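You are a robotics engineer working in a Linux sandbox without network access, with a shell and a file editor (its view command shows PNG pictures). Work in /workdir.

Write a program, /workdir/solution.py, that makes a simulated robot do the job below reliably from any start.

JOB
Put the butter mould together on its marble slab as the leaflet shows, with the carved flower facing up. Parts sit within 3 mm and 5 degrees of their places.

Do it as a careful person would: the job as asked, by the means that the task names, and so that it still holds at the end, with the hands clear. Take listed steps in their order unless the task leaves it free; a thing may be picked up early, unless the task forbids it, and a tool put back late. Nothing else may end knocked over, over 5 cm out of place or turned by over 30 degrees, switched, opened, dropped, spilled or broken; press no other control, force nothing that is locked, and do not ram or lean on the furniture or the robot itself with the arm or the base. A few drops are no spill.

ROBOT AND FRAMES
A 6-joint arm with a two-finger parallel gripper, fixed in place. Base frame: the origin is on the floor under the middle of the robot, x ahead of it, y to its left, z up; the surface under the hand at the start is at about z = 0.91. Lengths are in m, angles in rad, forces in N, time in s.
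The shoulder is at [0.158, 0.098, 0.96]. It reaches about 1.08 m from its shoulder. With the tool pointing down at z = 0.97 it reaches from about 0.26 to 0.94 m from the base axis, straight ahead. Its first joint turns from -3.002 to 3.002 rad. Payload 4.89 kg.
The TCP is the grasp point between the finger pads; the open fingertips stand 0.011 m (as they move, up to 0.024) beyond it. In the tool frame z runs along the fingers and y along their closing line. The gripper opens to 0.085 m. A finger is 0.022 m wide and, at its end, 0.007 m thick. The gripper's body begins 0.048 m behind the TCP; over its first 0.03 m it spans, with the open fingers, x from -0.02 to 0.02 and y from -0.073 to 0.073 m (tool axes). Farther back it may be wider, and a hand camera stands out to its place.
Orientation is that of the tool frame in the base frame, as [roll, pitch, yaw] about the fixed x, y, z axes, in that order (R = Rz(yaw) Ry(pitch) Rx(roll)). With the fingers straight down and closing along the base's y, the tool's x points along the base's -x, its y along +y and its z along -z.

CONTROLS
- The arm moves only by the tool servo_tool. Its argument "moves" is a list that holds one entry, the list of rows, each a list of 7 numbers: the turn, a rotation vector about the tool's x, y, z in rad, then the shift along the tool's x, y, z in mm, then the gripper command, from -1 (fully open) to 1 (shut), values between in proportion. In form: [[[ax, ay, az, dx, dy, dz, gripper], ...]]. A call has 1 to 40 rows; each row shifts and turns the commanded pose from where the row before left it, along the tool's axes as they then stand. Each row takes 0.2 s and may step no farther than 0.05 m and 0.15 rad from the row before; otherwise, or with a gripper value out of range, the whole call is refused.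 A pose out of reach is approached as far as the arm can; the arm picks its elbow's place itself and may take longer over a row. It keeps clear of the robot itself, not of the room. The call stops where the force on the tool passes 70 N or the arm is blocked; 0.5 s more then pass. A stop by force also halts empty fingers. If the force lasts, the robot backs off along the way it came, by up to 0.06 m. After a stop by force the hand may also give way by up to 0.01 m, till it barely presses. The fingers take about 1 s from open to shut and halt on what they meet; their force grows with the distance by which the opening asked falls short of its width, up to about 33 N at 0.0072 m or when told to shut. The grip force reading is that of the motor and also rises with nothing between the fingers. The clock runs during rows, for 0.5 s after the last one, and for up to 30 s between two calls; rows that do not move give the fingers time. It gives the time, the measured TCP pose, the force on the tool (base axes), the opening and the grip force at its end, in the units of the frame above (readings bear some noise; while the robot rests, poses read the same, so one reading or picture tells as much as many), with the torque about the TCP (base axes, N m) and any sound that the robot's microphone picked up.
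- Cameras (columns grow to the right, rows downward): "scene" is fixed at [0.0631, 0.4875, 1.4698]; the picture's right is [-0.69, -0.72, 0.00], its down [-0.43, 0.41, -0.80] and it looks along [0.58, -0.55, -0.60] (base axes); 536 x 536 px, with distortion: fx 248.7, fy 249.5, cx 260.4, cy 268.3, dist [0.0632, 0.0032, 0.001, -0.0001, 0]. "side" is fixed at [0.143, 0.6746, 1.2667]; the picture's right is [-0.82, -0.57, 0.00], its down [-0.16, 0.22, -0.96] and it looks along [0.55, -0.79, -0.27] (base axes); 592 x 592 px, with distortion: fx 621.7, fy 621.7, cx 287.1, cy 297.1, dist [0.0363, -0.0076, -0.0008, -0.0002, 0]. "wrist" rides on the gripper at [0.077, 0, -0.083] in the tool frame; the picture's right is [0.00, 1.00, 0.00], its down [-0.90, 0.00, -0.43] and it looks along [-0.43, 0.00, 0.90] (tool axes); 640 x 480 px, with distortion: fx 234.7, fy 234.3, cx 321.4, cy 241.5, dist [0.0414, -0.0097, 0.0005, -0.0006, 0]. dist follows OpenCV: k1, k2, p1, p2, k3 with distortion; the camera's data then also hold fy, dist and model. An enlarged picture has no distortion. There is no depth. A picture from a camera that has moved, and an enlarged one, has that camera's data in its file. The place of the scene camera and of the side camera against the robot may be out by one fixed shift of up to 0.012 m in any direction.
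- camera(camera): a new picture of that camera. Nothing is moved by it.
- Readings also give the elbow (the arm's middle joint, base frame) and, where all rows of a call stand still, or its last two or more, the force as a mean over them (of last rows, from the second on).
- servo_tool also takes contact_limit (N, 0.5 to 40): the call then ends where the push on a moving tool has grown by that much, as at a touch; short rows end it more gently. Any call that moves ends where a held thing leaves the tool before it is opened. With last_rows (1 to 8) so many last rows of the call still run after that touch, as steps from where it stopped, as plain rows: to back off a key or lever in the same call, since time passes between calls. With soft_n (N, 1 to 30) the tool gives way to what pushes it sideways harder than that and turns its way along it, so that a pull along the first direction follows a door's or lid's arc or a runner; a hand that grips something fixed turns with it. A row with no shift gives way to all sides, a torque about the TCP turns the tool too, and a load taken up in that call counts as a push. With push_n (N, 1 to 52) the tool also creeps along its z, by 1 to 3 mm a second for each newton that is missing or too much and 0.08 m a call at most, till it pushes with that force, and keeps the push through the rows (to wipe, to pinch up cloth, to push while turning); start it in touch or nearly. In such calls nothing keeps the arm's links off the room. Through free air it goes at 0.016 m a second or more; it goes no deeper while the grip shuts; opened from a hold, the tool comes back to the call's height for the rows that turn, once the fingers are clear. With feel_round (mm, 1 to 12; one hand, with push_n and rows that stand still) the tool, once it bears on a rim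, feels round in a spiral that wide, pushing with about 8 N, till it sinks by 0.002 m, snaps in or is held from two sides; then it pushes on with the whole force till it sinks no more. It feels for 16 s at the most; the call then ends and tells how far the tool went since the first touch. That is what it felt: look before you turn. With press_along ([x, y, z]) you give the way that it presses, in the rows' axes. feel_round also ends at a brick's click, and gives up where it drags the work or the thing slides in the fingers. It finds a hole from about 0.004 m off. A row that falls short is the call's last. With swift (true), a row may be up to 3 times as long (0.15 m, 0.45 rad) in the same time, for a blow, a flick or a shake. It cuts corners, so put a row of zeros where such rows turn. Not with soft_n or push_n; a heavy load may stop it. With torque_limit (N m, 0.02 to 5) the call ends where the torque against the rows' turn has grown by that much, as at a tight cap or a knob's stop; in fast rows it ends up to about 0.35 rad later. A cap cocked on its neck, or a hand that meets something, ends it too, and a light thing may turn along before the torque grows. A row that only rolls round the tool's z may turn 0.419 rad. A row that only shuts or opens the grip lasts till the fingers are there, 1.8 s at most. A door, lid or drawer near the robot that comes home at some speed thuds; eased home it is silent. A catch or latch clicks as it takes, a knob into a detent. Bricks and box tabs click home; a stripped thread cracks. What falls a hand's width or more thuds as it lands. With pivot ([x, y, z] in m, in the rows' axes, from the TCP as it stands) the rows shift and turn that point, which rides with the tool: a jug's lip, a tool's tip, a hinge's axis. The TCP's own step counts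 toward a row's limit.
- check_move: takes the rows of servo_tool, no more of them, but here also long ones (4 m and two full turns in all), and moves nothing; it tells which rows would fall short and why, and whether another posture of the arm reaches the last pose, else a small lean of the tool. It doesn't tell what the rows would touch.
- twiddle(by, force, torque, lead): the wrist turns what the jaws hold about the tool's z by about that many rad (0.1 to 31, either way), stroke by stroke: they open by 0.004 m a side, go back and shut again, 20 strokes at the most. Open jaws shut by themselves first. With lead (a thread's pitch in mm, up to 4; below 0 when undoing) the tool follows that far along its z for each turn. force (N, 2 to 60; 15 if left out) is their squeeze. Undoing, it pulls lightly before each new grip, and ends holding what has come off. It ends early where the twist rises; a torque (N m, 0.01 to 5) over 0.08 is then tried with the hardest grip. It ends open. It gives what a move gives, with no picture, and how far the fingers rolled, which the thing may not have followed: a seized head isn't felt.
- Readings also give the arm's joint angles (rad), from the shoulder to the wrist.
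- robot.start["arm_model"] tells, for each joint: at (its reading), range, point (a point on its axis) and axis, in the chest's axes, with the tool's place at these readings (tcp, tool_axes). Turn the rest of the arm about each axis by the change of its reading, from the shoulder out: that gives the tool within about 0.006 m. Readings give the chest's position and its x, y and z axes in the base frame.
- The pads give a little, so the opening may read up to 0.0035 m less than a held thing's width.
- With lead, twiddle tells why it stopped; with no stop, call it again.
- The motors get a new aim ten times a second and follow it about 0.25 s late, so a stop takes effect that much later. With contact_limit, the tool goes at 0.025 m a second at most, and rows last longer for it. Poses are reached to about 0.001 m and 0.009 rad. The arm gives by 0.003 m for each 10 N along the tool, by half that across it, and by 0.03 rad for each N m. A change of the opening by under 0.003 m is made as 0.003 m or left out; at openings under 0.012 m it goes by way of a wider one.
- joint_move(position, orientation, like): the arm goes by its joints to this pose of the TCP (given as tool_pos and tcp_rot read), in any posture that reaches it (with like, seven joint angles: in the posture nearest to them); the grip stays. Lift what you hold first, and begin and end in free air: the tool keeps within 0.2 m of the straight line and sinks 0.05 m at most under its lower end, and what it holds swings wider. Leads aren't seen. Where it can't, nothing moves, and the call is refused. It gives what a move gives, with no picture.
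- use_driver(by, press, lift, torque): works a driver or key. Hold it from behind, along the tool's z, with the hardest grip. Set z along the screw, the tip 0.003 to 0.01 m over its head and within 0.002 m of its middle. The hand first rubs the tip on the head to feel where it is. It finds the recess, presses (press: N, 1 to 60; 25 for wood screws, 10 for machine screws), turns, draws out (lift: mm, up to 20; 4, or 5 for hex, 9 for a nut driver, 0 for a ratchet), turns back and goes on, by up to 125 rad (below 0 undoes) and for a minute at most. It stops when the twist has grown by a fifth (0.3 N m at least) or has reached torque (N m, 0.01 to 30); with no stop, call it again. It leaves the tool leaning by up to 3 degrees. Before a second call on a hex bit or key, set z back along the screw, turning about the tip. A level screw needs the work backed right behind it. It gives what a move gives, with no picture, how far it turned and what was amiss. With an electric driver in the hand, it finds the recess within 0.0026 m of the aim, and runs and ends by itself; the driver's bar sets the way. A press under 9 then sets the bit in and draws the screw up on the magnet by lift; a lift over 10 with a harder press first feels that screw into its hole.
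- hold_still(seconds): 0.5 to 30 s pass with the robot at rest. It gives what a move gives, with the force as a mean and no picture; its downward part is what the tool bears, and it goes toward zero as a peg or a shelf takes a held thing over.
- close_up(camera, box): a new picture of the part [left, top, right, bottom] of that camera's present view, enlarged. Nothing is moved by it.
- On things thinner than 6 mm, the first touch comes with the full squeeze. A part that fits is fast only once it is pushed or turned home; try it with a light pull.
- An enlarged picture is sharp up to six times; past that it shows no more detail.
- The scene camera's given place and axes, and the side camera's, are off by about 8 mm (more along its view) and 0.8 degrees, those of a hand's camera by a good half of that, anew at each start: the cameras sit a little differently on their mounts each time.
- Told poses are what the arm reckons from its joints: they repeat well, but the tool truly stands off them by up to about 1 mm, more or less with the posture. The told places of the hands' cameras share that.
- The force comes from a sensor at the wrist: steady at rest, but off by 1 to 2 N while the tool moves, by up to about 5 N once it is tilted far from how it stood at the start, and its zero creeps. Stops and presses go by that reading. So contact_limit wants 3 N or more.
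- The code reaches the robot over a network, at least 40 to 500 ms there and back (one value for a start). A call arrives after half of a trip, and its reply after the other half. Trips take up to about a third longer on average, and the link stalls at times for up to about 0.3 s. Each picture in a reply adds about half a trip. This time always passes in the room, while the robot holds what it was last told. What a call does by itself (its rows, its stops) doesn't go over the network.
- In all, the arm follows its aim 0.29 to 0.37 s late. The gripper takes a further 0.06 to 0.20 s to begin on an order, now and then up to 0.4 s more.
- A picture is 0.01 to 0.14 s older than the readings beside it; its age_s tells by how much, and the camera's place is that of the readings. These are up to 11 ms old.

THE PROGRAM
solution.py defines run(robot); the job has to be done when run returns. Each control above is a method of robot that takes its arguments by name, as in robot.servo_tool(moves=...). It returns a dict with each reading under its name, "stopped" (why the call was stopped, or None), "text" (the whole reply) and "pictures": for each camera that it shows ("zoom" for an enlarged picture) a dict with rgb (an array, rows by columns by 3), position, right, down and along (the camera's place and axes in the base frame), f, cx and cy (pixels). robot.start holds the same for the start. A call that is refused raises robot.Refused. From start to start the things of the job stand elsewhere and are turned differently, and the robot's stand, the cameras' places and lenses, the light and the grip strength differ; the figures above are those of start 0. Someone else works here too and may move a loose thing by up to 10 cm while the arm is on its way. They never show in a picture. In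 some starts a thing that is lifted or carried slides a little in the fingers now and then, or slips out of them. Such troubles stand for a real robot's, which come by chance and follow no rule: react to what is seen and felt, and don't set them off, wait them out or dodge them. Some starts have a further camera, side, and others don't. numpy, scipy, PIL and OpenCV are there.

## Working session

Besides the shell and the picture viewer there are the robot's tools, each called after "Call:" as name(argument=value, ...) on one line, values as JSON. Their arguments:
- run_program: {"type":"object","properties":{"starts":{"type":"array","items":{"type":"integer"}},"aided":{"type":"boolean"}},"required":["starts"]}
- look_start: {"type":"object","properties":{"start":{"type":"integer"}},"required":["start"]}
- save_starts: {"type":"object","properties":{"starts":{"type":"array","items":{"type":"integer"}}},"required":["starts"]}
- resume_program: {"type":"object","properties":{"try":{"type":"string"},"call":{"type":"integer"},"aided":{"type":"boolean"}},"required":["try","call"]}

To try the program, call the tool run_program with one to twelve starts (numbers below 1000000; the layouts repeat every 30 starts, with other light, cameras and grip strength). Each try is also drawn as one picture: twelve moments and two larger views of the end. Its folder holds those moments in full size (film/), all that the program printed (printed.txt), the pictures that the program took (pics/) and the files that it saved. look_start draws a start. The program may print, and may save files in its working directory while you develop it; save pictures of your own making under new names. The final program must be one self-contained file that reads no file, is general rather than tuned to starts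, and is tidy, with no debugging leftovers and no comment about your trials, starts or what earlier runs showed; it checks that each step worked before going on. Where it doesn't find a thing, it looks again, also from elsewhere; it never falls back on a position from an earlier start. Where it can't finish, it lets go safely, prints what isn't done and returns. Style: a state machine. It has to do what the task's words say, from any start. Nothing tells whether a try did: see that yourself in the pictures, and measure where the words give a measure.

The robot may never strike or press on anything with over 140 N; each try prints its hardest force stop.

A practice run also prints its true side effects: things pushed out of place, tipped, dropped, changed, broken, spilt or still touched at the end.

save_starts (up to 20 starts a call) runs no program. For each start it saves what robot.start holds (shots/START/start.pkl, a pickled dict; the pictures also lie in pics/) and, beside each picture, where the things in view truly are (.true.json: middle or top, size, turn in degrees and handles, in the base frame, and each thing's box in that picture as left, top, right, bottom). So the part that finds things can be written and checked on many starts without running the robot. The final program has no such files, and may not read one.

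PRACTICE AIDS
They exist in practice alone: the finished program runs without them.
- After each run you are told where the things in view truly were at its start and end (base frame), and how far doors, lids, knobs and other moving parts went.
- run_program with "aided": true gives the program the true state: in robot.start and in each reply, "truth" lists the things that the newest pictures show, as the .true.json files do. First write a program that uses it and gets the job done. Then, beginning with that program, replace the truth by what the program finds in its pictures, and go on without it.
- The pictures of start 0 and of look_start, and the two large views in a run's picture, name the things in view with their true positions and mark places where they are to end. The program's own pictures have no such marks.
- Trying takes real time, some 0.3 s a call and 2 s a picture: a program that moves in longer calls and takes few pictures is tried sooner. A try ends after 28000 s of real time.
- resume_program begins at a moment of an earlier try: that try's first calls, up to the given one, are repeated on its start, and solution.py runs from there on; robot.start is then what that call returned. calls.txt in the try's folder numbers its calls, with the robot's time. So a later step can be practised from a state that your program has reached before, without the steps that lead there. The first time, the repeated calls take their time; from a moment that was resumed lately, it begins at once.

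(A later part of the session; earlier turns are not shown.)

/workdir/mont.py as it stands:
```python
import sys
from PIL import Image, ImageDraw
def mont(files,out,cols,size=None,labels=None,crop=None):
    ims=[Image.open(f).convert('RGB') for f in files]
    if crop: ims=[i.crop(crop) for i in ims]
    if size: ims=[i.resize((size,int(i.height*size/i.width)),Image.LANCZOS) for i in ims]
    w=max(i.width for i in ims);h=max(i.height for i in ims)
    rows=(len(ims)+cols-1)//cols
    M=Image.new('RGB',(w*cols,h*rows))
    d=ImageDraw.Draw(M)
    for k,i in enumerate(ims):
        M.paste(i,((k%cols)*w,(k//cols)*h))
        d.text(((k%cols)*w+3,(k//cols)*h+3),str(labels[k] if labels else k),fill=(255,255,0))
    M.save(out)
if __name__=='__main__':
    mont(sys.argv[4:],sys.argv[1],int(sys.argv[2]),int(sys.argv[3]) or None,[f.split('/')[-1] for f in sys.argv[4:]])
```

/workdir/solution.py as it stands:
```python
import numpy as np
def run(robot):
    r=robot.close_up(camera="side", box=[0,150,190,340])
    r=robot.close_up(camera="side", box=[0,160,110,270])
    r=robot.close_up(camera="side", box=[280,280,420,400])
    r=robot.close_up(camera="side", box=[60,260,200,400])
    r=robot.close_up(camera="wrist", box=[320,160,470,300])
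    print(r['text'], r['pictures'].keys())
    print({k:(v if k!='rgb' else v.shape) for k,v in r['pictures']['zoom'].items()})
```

View /workdir/v/side0.png

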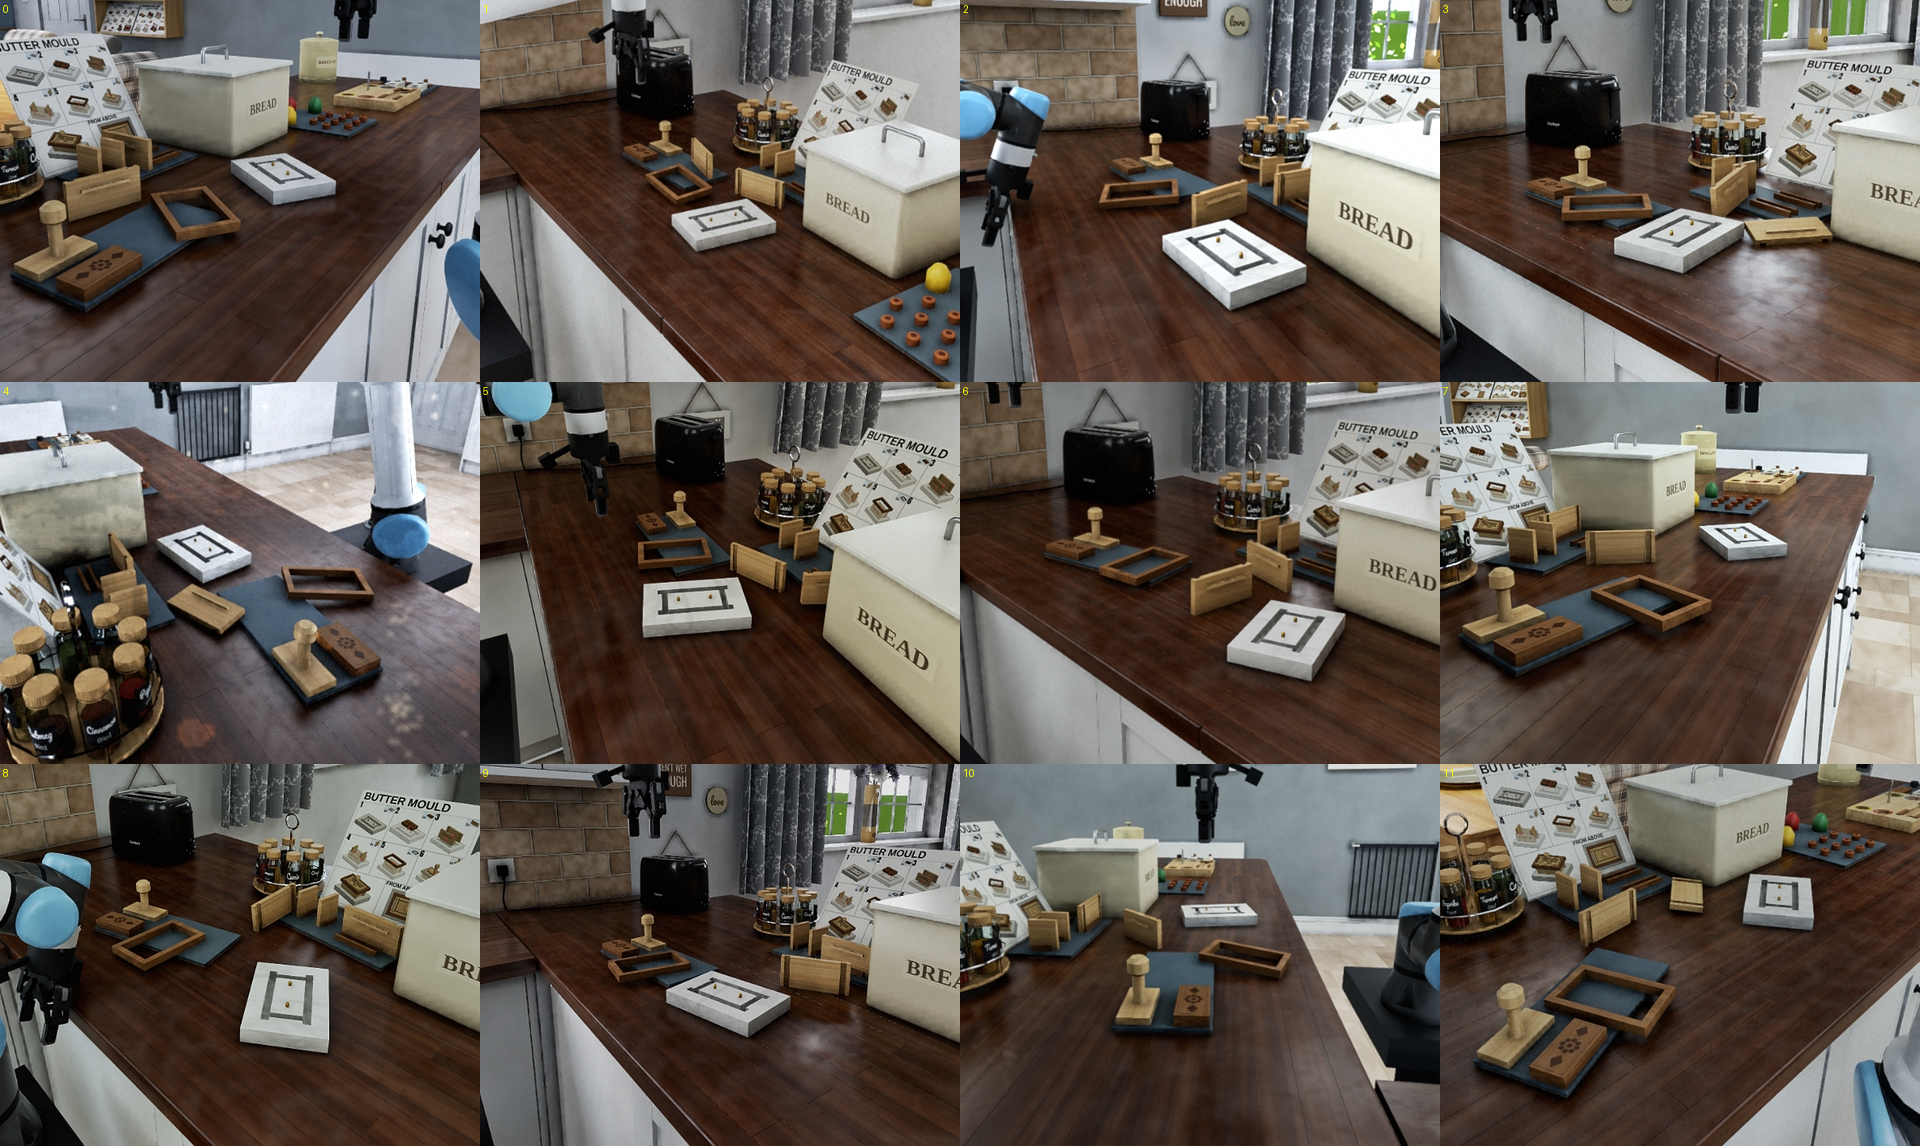

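View /workdir/v/wrist0.png

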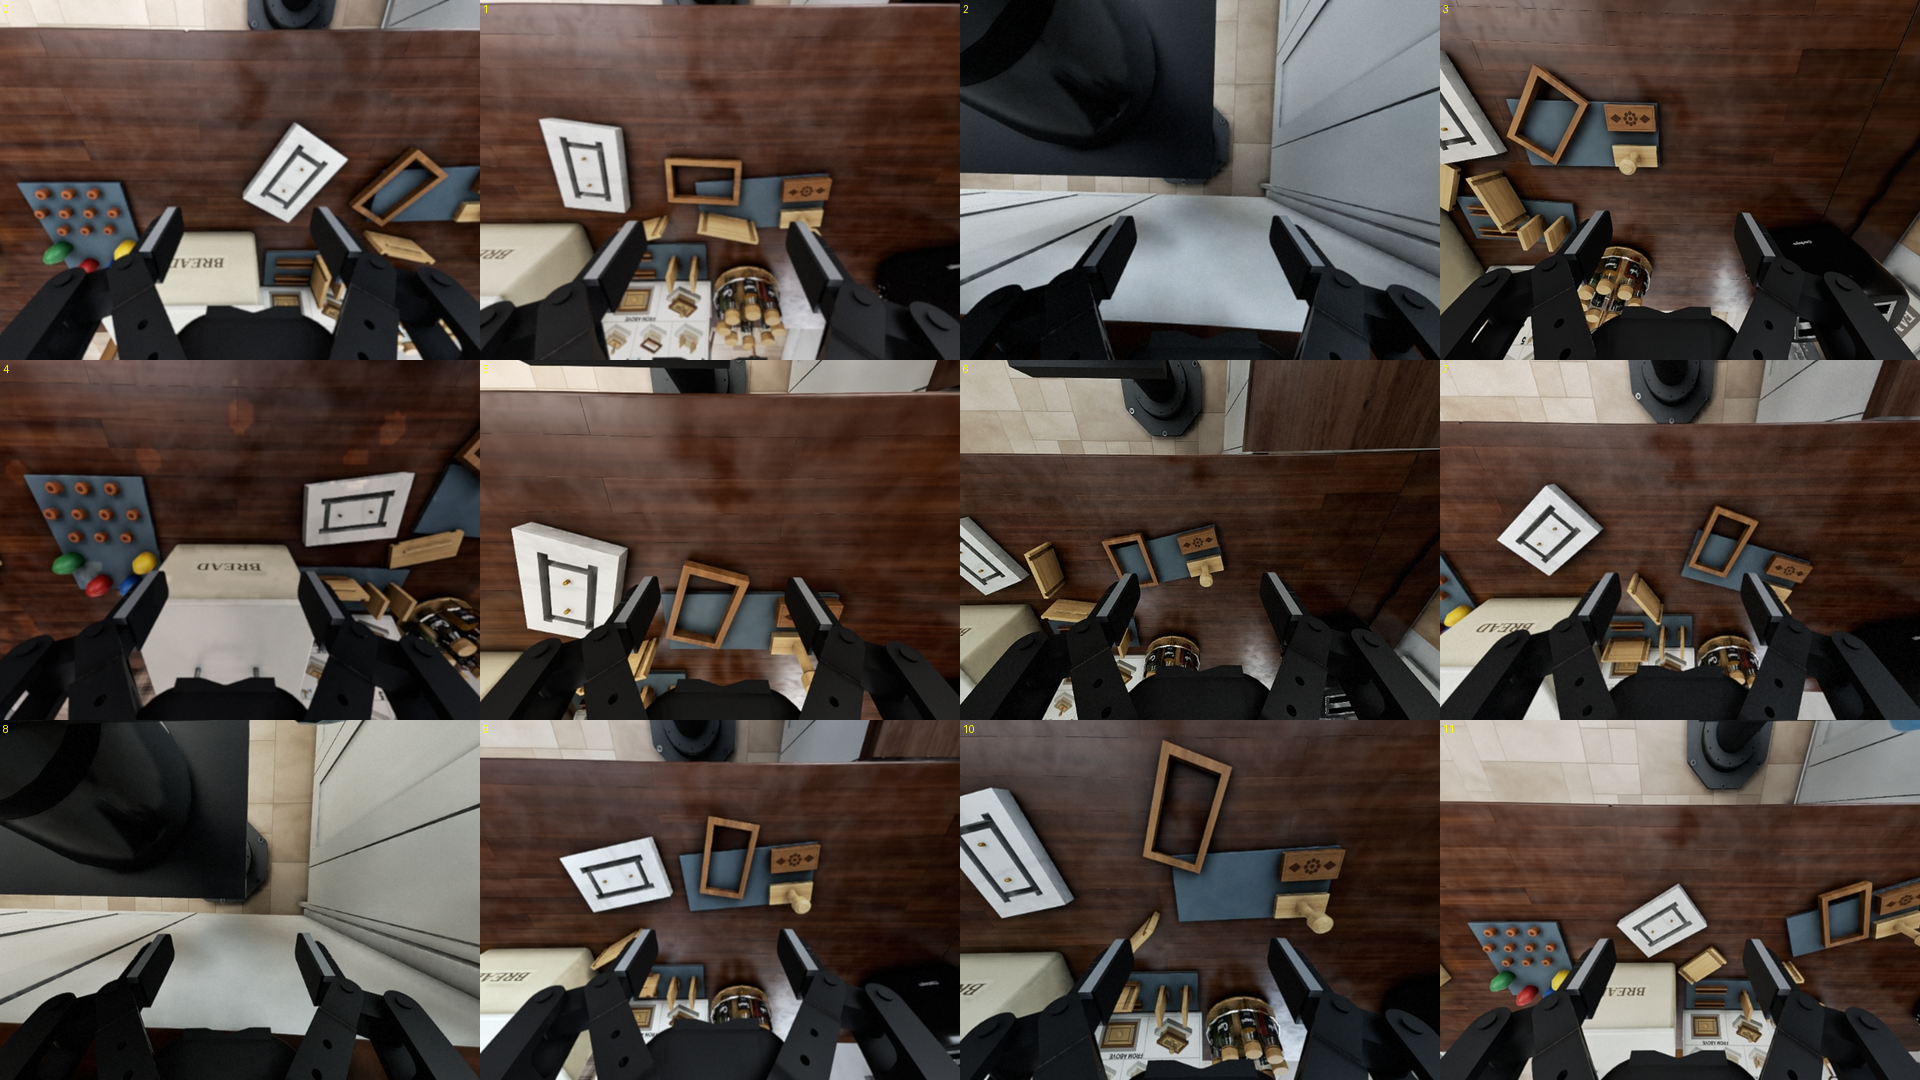

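View /workdir/v/side12.png

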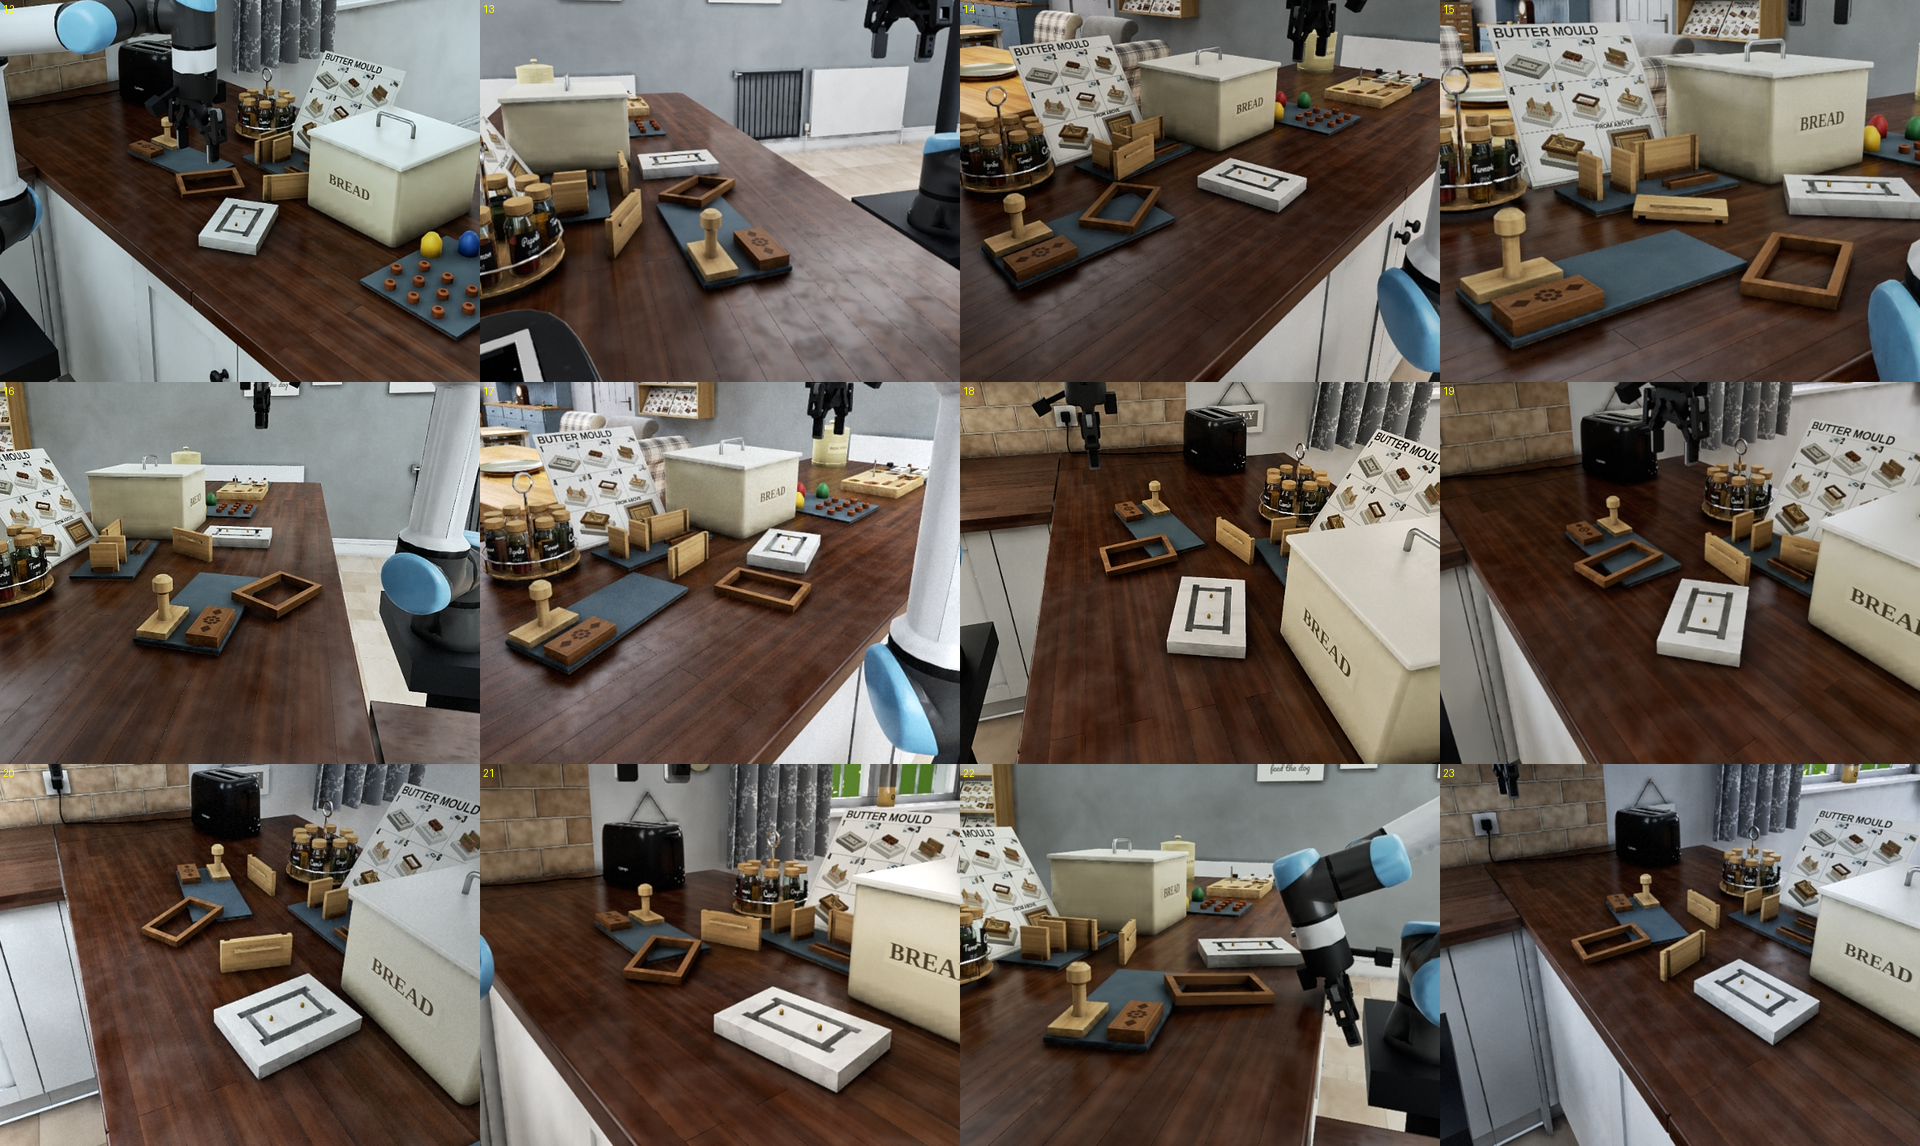

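View /workdir/v/side24.png

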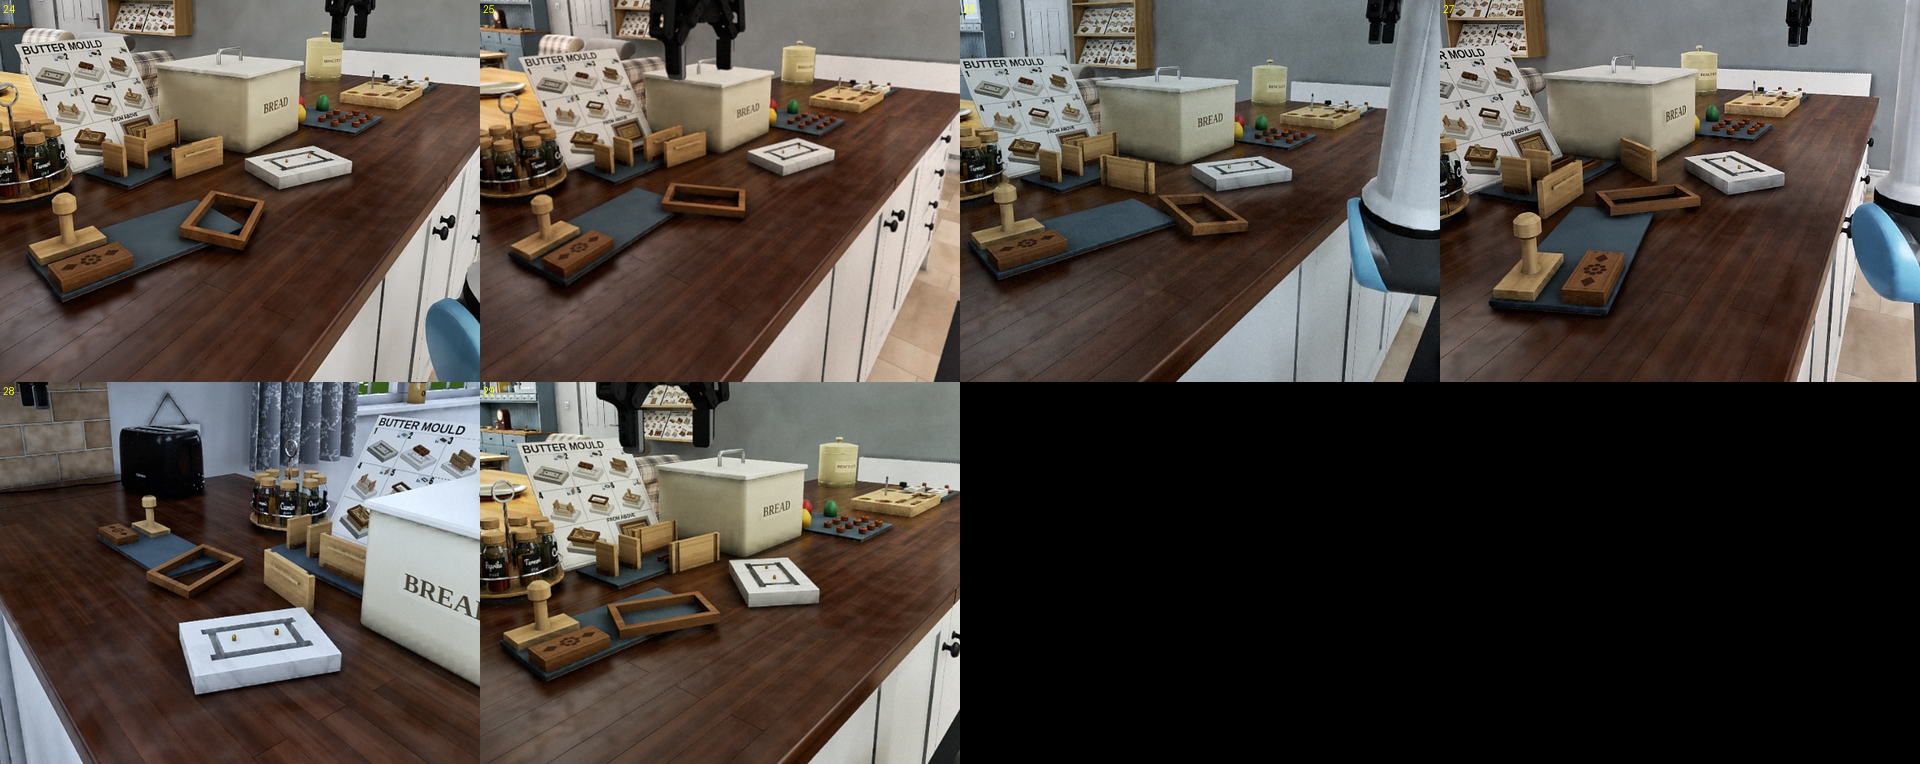

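```bash
cd /workdir; python3 - <<'E'
import pickle,numpy as np,json,glob
from scipy.spatial.transform import Rotation as Ro
np.set_printoptions(precision=4,suppress=True,linewidth=200)
for s in range(40):
    d=pickle.load(open(f'shots/{s}/start.pkl','rb'))
    R=Ro.from_euler('xyz',d['tcp_rot']).as_matrix(); p=np.array(d['tool_pos'])
    w=d['pictures']['wrist']; sc=d['pictures']['scene']
    lid=[t['centre'] for f in glob.glob(f'shots/{s}/pics/*.true.json') for t in json.load(open(f))['things'] if t['name']=='bread bin lid'][:1]
    print(s,R.T@(w['position']-p),R.T@w['along'],w['f'],w['rgb'].shape[:2],'|',sc['position'],sc['f'],sc['rgb'].shape[:2],lid)
E
python3 -c "
import importlib
for m in ['torch','sklearn','numba','matplotlib','skimage','mujoco']:
    try: importlib.import_module(m); print(m,'yes')
    except Exception as e: print(m,'no')
"; free -g; which gcc g++
```

```text
0 [ 0.077  -0.0005 -0.0832] [-0.4305 -0.001   0.9026] 234.7 (480, 640) | [0.0631 0.4875 1.4698] 248.7 (536, 536) [[0.91, -0.36, 1.119]]
1 [ 0.0773  0.0006 -0.0831] [-0.4296  0.0006  0.903 ] 234.7 (480, 640) | [ 0.061  -0.4889  1.627 ] 235.9 (536, 536) []
2 [ 0.0777 -0.0001 -0.0829] [-0.4306 -0.0006  0.9025] 234.7 (480, 640) | [0.4046 0.4945 1.6219] 188.0 (536, 536) []
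3 [ 0.0778  0.     -0.0829] [-0.4295  0.0027  0.9031] 234.7 (480, 640) | [ 0.41   -0.487   1.4678] 188.5 (536, 536) []
4 [ 0.0777 -0.0003 -0.0831] [-0.4293 -0.0007  0.9031] 234.7 (480, 640) | [0.4052 0.4852 1.6271] 211.8 (536, 536) [[0.81, -0.36, 1.119]]
5 [ 0.0768 -0.0006 -0.0829] [-0.4302  0.0019  0.9027] 234.7 (480, 640) | [ 0.4038 -0.4863  1.6258] 261.3 (536, 536) []
6 [ 0.0769 -0.0009 -0.0831] [-0.4303 -0.0008  0.9027] 234.7 (480, 640) | [ 0.2322 -0.4876  1.4689] 238.2 (536, 536) []
7 [ 0.0769  0.0005 -0.0831] [-0.4302 -0.0002  0.9027] 234.7 (480, 640) | [0.0626 0.4878 1.4692] 245.3 (536, 536) []
8 [ 0.0766  0.0004 -0.0836] [-0.4303 -0.0002  0.9027] 234.7 (480, 640) | [0.2242 0.486  1.626 ] 228.9 (536, 536) []
9 [ 0.0769 -0.0007 -0.0831] [-0.4318 -0.0007  0.9019] 234.7 (480, 640) | [0.0654 0.4895 1.4706] 185.8 (536, 536) []
10 [ 0.0762 -0.0006 -0.083 ] [-0.4301  0.001   0.9027] 234.7 (480, 640) | [0.0629 0.4848 1.4728] 259.4 (536, 536) []
11 [ 0.0773  0.0007 -0.0834] [-0.4302 -0.0005  0.9026] 234.7 (480, 640) | [0.0624 0.4849 1.4722] 223.9 (536, 536) []
12 [ 0.0772  0.0008 -0.0833] [-0.4311  0.0011  0.9023] 234.7 (480, 640) | [ 0.4003 -0.6379  1.6243] 206.1 (536, 536) []
13 [ 0.0778 -0.0006 -0.0831] [-0.4289 -0.0002  0.9033] 234.7 (480, 640) | [ 0.2305 -0.4843  1.471 ] 223.9 (536, 536) []
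14 [ 0.0761  0.0002 -0.0831] [-0.4294  0.0021  0.9031] 234.7 (480, 640) | [0.2313 0.4837 1.4725] 209.8 (536, 536) [[0.91, -0.36, 1.119]]
15 [ 0.0763 -0.0004 -0.0832] [-0.4303  0.0002  0.9027] 234.7 (480, 640) | [0.0583 0.4864 1.4673] 188.5 (536, 536) [[0.81, -0.36, 1.119]]
16 [ 0.0773  0.0008 -0.083 ] [-0.4299 -0.001   0.9028] 234.7 (480, 640) | [0.4068 0.4844 1.4684] 236.4 (536, 536) [[0.86, -0.36, 1.119]]
17 [ 0.0761  0.0005 -0.0831] [-0.4304  0.0005  0.9027] 234.7 (480, 640) | [ 0.0595 -0.4881  1.4666] 228.5 (536, 536) [[0.86, -0.41, 1.119]]
18 [ 0.076   0.0003 -0.0831] [-0.4301 -0.0018  0.9029] 234.7 (480, 640) | [0.0625 0.4904 1.4671] 213.9 (536, 536) []
19 [ 0.0764  0.0001 -0.083 ] [-0.4301 -0.0001  0.9027] 234.7 (480, 640) | [0.2307 0.4885 1.6271] 222.0 (536, 536) []
20 [ 0.0775 -0.0003 -0.083 ] [-0.4291 -0.0005  0.9032] 234.7 (480, 640) | [ 0.0645 -0.6378  1.4712] 201.4 (536, 536) []
21 [ 0.0759  0.0004 -0.0832] [-0.4291  0.0006  0.9033] 234.7 (480, 640) | [0.2246 0.4843 1.6278] 187.7 (536, 536) []
22 [ 0.0762 -0.0005 -0.0832] [-0.4297 -0.0005  0.903 ] 234.7 (480, 640) | [0.2266 0.4914 1.6235] 253.1 (536, 536) []
23 [ 0.0773 -0.0004 -0.0831] [-0.4289  0.001   0.9034] 234.7 (480, 640) | [ 0.2322 -0.4864  1.4701] 266.1 (536, 536) []
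24 [ 0.0774  0.0001 -0.083 ] [-0.4314  0.0004  0.9022] 234.7 (480, 640) | [ 0.0638 -0.4886  1.4696] 243.6 (536, 536) []
25 [ 0.0774  0.0004 -0.0832] [-0.4292 -0.0008  0.9033] 234.7 (480, 640) | [ 0.0621 -0.4884  1.6282] 239.4 (536, 536) []
26 [ 0.0778 -0.0005 -0.0832] [-0.4304 -0.0014  0.9026] 234.7 (480, 640) | [0.4059 0.4835 1.469 ] 245.3 (536, 536) []
27 [ 0.076   0.0001 -0.0831] [-0.4304  0.0011  0.9027] 234.7 (480, 640) | [0.4102 0.486  1.6289] 196.3 (536, 536) []
28 [ 0.0769  0.0007 -0.0831] [-0.4303  0.0006  0.9027] 234.7 (480, 640) | [0.405  0.4895 1.6239] 230.8 (536, 536) []
29 [ 0.0761  0.0004 -0.0831] [-0.4298 -0.0013  0.9029] 234.7 (480, 640) | [0.4039 0.4916 1.6228] 259.9 (536, 536) []
30 [ 0.0773  0.0006 -0.083 ] [-0.4306 -0.0002  0.9025] 234.7 (480, 640) | [0.0648 0.4864 1.6331] 253.5 (536, 536) []
31 [ 0.0777  0.0004 -0.0829] [-0.4308  0.0007  0.9025] 234.7 (480, 640) | [ 0.0656 -0.4874  1.473 ] 269.6 (536, 536) []
32 [ 0.0765 -0.0008 -0.0817] [-0.4307 -0.0003  0.9025] 234.7 (480, 640) | [ 0.4078 -0.4887  1.6253] 198.9 (536, 536) []
33 [ 0.0774  0.0005 -0.0827] [-0.4298 -0.0013  0.903 ] 234.7 (480, 640) | [ 0.0632 -0.6339  1.4747] 262.5 (536, 536) []
34 [ 0.0777  0.0005 -0.0828] [-0.4282 -0.0018  0.9037] 234.7 (480, 640) | [0.0598 0.4897 1.6257] 243.8 (536, 536) []
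35 [ 0.0774  0.0002 -0.083 ] [-0.4307 -0.0011  0.9025] 234.7 (480, 640) | [0.0648 0.4899 1.4696] 195.8 (536, 536) []
36 [ 0.0775  0.0005 -0.0831] [-0.4313  0.0008  0.9022] 234.7 (480, 640) | [ 0.0635 -0.636   1.632 ] 242.2 (536, 536) []
37 [ 0.0772 -0.0005 -0.083 ] [-0.4299  0.0005  0.9029] 234.7 (480, 640) | [0.0673 0.4882 1.4752] 223.2 (536, 536) []
38 [ 0.0768  0.0006 -0.0829] [-0.4295 -0.0003  0.903 ] 234.7 (480, 640) | [ 0.0628 -0.4835  1.4748] 188.8 (536, 536) []
39 [ 0.0767 -0.0007 -0.083 ] [-0.4296  0.0007  0.903 ] 234.7 (480, 640) | [0.0617 0.489  1.4674] 230.5 (536, 536) []
torch no
sklearn no
numba no
matplotlib no
skimage no
mujoco yes
               total        used        free      shared  buff/cache   available
Mem:               3           0           3           0           0           3
Swap:              0           0           0which: no gcc in (/usr/local/sbin:/usr/local/bin:/usr/sbin:/usr/bin:/sbin:/bin)
which: no g++ in (/usr/local/sbin:/usr/local/bin:/usr/sbin:/usr/bin:/sbin:/bin)
```

```bash
cd /workdir; mkdir -p src; cat > src/xlib.py <<'E'
import numpy as np, cv2, pickle
from scipy.spatial.transform import Rotation as Rot
np.set_printoptions(precision=4,suppress=True,linewidth=200)
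def rv(v): return Rot.from_rotvec(v).as_matrix()
def Rz(a): return rv([0,0,a])
def Ry(a): return rv([0,a,0])
def Rx(a): return rv([a,0,0])
DOWN=np.diag([-1.,1,-1])
CAMP=np.array([0.077,0,-0.083]); CAMA=np.array([-0.43,0,0.903])
class Arm:
    def __init__(s,robot):
        s.r=robot; s.g=-1.0; s.take(robot.start); s.shots=[]
    def take(s,o):
        s.o=o; s.p=np.array(o['tool_pos']); s.R=Rot.from_euler('xyz',o['tcp_rot']).as_matrix(); return o
    def rows(s,p,R,step=0.04,turn=0.14,g=None):
        w=Rot.from_matrix(s.R.T@R).as_rotvec(); d=np.array(p)-s.p
        n=max(1,int(np.ceil(max(np.linalg.norm(d)/step,np.linalg.norm(w)/turn))))
        out=[];Rk=s.R
        for k in range(n):
            out.append([*(w/n),*(Rk.T@d/n*1000),s.g]); Rk=Rk@rv(w/n)
        return [[float(x) for x in r] for r in out]
    def go(s,p,R,step=0.04,**kw):
        rows=s.rows(p,R,step)
        for k in range(0,len(rows),40):
            s.take(s.r.servo_tool(moves=[rows[k:k+40]],**kw))
        print('go',np.array(p),'err mm',(s.p-p)*1000,'rot',Rot.from_matrix(R.T@s.R).as_rotvec(),s.o['stopped'],'t',s.o['t'],list(s.o.get('pictures',{})))
    def grip(s,g,n=6):
        s.g=g; s.take(s.r.servo_tool(moves=[[[0,0,0,0,0,0,g]]*n]))
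    def look(s,target,dist,R):
        s.go(np.array(target)-R@(CAMP+CAMA*dist),R)
    def snap(s,name,box=None):
        o=s.r.close_up(camera='wrist',box=box) if box else s.r.camera(camera='wrist')
        pic=o['pictures']['zoom' if box else 'wrist']
        s.shots.append(dict(name=name,pic=pic,p=s.p,R=s.R,o={k:v for k,v in o.items() if k!='pictures'}))
        return o
    def zoom(s,name,z,c=(320,240)):
        return s.snap(name,[int(c[0]-320/z),int(c[1]-240/z),int(c[0]+320/z),int(c[1]+240/z)])
    def save(s): pickle.dump(s.shots,open('shots.pkl','wb'))
E
cat src/xlib.py > solution.py; cat >> solution.py <<'E'
def run(robot):
    a=Arm(robot)
    print(robot.start.get('truth'))
    LOOK=DOWN@Ry(np.radians(25.5))
    print(LOOK@CAMA)
    slab=[0.599,-0.151,0.936]
    for yaw in (-32,58,-122):
        a.look(slab,0.22,Rz(np.radians(yaw))@LOOK)
        print(a.o['text'])
        o=a.snap('slab'); print(o['text']); w=o['pictures']['wrist']; print(a.R.T@(w['position']-a.p),a.R.T@w['along'])
        o=a.zoom('slab',2); print(o['text'])
        a.zoom('slab',4)
    a.look(slab,0.22,Rz(np.radians(-32))@DOWN@Ry(np.radians(-10)))
    a.zoom('slab',2); a.zoom('slab',5)
    a.look(slab,0.22,Rz(np.radians(58))@DOWN@Ry(np.radians(-10)))
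    a.zoom('slab',2); a.zoom('slab',5)
    a.look([0.629,0.083,0.936],0.22,Rz(np.radians(57))@LOOK)
    a.zoom('collar',2)
    a.look([0.629,0.083,0.936],0.22,Rz(np.radians(57))@DOWN@Ry(np.radians(-10)))
    a.zoom('collar',2)
    a.look([0.64,0.298,0.94],0.25,LOOK)
    a.zoom('block',2)
    a.look([0.64,0.298,0.95],0.25,DOWN@Ry(np.radians(-15)))
    a.zoom('block',2.5)
    a.look([0.78,0.134,0.976],0.2,Rz(np.radians(-14))@LOOK)
    a.zoom('wall',2.5)
    a.look([0.78,0.134,0.95],0.25,Rz(np.radians(-14))@DOWN@Ry(np.radians(-15)))
    a.zoom('wall',3)
    a.look([0.88,0.0,0.96],0.3,DOWN)
    a.snap('rack'); a.zoom('rack',2.5)
    a.save()
E
```

```text
(no output)
```

Call:
run_program(starts=[0], aided=true)

```text
start 0: the program ran to its end; ended at 51 s after 33 calls; force stops 0; side effects: none; picture: runs/004_start0/film.png
truly, at the start (base frame, m): marble slab middle [0.599, -0.151, 0.928], turned -32.0 degrees; long mould wall middle [0.91, -0.039, 0.953], turned -179.0 degrees; short mould wall middle [0.905, 0.06, 0.953], turned -90.0 degrees; long mould wall middle [0.78, 0.134, 0.943], turned -104.0 degrees; short mould wall middle [0.905, 0.0, 0.953], turned -90.0 degrees; carved flower block middle [0.604, 0.298, 0.929], turned -87.0 degrees; mould collar middle [0.629, 0.083, 0.928], turned -33.0 degrees; butter presser middle [0.686, 0.301, 0.962], turned -87.0 degrees; bread bin lid middle [0.91, -0.36, 1.119], turned 90.0 degrees; dog treat middle [0.689, -0.564, 0.928], turned -90.0 degrees; dog treat middle [0.637, -0.591, 0.928], turned -90.0 degrees
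truly, at the end (base frame, m): marble slab middle [0.599, -0.151, 0.928], turned -32.0 degrees; long mould wall middle [0.91, -0.039, 0.953], turned -179.0 degrees; short mould wall middle [0.905, 0.06, 0.953], turned -90.0 degrees; long mould wall middle [0.78, 0.134, 0.943], turned -104.0 degrees; short mould wall middle [0.905, 0.0, 0.953], turned -90.0 degrees; carved flower block middle [0.604, 0.298, 0.929], turned -87.0 degrees; mould collar middle [0.629, 0.083, 0.928], turned -33.0 degrees; butter presser middle [0.686, 0.301, 0.962], turned -87.0 degrees; butter wall board middle [0.905, -0.05, 0.921], turned -90.0 degrees; spice jar middle [0.961, 0.162, 0.983], turned -45.0 degrees; spice jar middle [1.01, 0.141, 0.983], turned 0.0 degrees; spice jar middle [0.941, 0.21, 0.983], turned -90.0 degrees; butter mould leaflet middle [1.09, -0.05, 1.043], turned -90.0 degrees; spice jar middle [1.059, 0.162, 0.983], turned 45.0 degrees; spice jar middle [0.961, 0.259, 0.983], turned -135.0 degrees; spice carousel turntable middle [1.01, 0.21, 0.936], turned to 0.0 degrees (shut 0.0, open 360.0)
truly, parts that move: spice carousel turntable turns from 0 (shut) to 360 (open) degrees: 0 at the start, 0 to 0 on the way, 0 at the end
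], [-0.0001, 1.0, -0.0001], [0.0, 0.0001, 1.0]]
taken
[ 0.0767 -0.0015 -0.083 ] [-0.4311  0.002   0.9023]
2.02 times; it has an f, cx and cy of its own
go [ 0.617  -0.1222  1.048 ] err mm [-0.6682 -0.1551 -0.47  ] rot [ 0.0057 -0.0001 -0.0003] None t 7.4 []
t: 7.4
tool_pos: [0.6163, -0.1224, 1.0475]
tcp_rot: [-3.136, -0.445, -2.129]
wrist_force: [-0.1, 0.5, 1.0]
wrist_torque: [-0.01, -0.05, 0.04]
width: 0.0852
grip_force: 0.1
joint angles: [-0.276, 0.276, 0.0, 1.527, 1.677, 1.998, -1.262]
elbow: [0.1732, -0.025, 1.3688]
joints allow a turn about the tool's z of: [4.189, -1.745]
chest position: [-0.0, -0.0001, 0.9601]
chest axes: [[1.0, 0.0, 0.0], [0.0, 1.0, 0.0], [0.0, 0.0, 1.0]]
taken
[ 0.0777 -0.0001 -0.0832] [-0.43   -0.0005  0.9029]
2.02 times; it has an f, cx and cy of its own
go [ 0.581  -0.1798  1.048 ] err mm [18.4682 29.4551 -0.17  ] rot [-0.6822  0.0024  1.4467] None t 13.1 []
t: 13.1
tool_pos: [0.5995, -0.1503, 1.0478]
tcp_rot: [-3.135, -0.442, -0.59]
wrist_force: [0.9, -1.2, 0.8]
wrist_torque: [0.16, 0.2, 0.03]
width: 0.0852
grip_force: 0.0
joint angles: [-0.499, -0.012, 0.0, 2.007, 2.435, 1.602, -3.06]
elbow: [0.0589, 0.009, 1.3848]
out of reach, approached as far as the arm can: row 12 (row 12: joint 6 at its end (1 is at the shoulder); short by 0.003 m and 0.105 rad)
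joints allow a turn about the tool's z of: [6.109, 0.0]
chest position: [-0.0, -0.0001, 0.9601]
chest axes: [[1.0, 0.0, 0.0], [0.0, 1.0, 0.0], [0.0, 0.0, 1.0]]
taken
[ 0.0773  0.0005 -0.083 ] [-0.431   0.0008  0.9024]
2.02 times; it has an f, cx and cy of its own
go [ 0.5673 -0.1312  1.0468] err mm [ 0.1312  0.0721 -0.3467] rot [ 0.0006 -0.0015  0.0001] None t 20.7 []
go [ 0.5792 -0.1827  1.0468] err mm [-0.2721 -0.2688  0.6533] rot [ 0.001  -0.0005 -0.0033] None t 25.5 []
go [0.6475 0.1114 1.048 ] err mm [ 0.7327 -1.4371 -0.37  ] rot [ 0.0022 -0.0001  0.0029] None t 30.3 []
go [0.6086 0.0516 1.0468] err mm [-0.5214  0.3803  0.3533] rot [ 0.0005 -0.0015  0.0002] None t 33.0 []
go [0.6739 0.298  1.082 ] err mm [-0.3266  0.4     0.4254] rot [ 0.0073 -0.0011 -0.0014] None t 36.7 []
go [0.5736 0.298  1.08  ] err mm [0.8072 0.2    0.5081] rot [-0.0042  0.0048  0.0016] None t 39.6 []
go [0.8129 0.1258 1.068 ] err mm [-18.0878  10.2998   0.3331] rot [-0.0062 -0.054  -0.0147] None t 43.0 []
go [0.7156 0.1501 1.08  ] err mm [ 0.3346  1.3347 -0.6919] rot [ 0.0024  0.0058 -0.0046] None t 46.6 []
go [0.828  0.     1.1479] err mm [-0.9 -0.6  0.6] rot [ 0.0006 -0.005   0.0016] None t 49.6 []
```

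```bash
cd /workdir; ls runs/004_start0 runs/004_start0/pics | grep -v json; head -c 3500 runs/004_start0/printed.txt | tail -c 1200; python3 mont.py v/a.png 3 0 runs/004_start0/pics/*zoom.png
```

```text
runs/004_start0:
calls.txt
film
film.png
pics
printed.txt
shots.pkl
solution.py

runs/004_start0/pics:
000_scene.png
000_side.png
000_wrist.png
002_wrist.png
003_zoom.png
004_zoom.png
007_wrist.png
008_zoom.png
009_zoom.png
012_wrist.png
013_zoom.png
014_zoom.png
017_zoom.png
018_zoom.png
020_zoom.png
022_zoom.png
024_zoom.png
027_zoom.png
029_zoom.png
032_zoom.png
034_zoom.png
037_zoom.png
039_wrist.png
040_zoom.png
go [ 0.617  -0.1222  1.048 ] err mm [-0.6682 -0.1551 -0.47  ] rot [ 0.0057 -0.0001 -0.0003] None t 7.4 []
t: 7.4
tool_pos: [0.6163, -0.1224, 1.0475]
tcp_rot: [-3.136, -0.445, -2.129]
wrist_force: [-0.1, 0.5, 1.0]
wrist_torque: [-0.01, -0.05, 0.04]
width: 0.0852
grip_force: 0.1
joint angles: [-0.276, 0.276, 0.0, 1.527, 1.677, 1.998, -1.262]
elbow: [0.1732, -0.025, 1.3688]
joints allow a turn about the tool's z of: [4.189, -1.745]
chest position: [-0.0, -0.0001, 0.9601]
chest axes: [[1.0, 0.0, 0.0], [0.0, 1.0, 0.0], [0.0, 0.0, 1.0]]
taken
[ 0.0777 -0.0001 -0.0832] [-0.43   -0.0005  0.9029]
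2.02 times; it has an f, cx and cy of its own
go [ 0.581  -0.1798  1.048 ] err mm [18.4682 29.4551 -0.17  ] rot [-0.6822  0.0024  1.4467] None t 13.1 []
t: 13.1
tool_pos: [0.5995, -0.1503, 1.0478]
tcp_rot: [-3.135, -0.442, -0.59]
wrist_force: [0.9, -1.2, 0.8]
wrist_torque: [0.16, 0.2, 0.03]
width: 0.0852
grip_force: 0.0
joint angles: [-0.499, -0.012, 0.0, 2.007, 2.435, 1.602, -3.06]
elbow: [0.0589, 0.009, 1.3848]
out of reach, approached as far as the arm can: row 12 (row 12: joint 6 at its end (1 is at the shoulder); short by 0.003 m and 0.105 rad)
joints allow a turn about the tool's z of: [6.109
```

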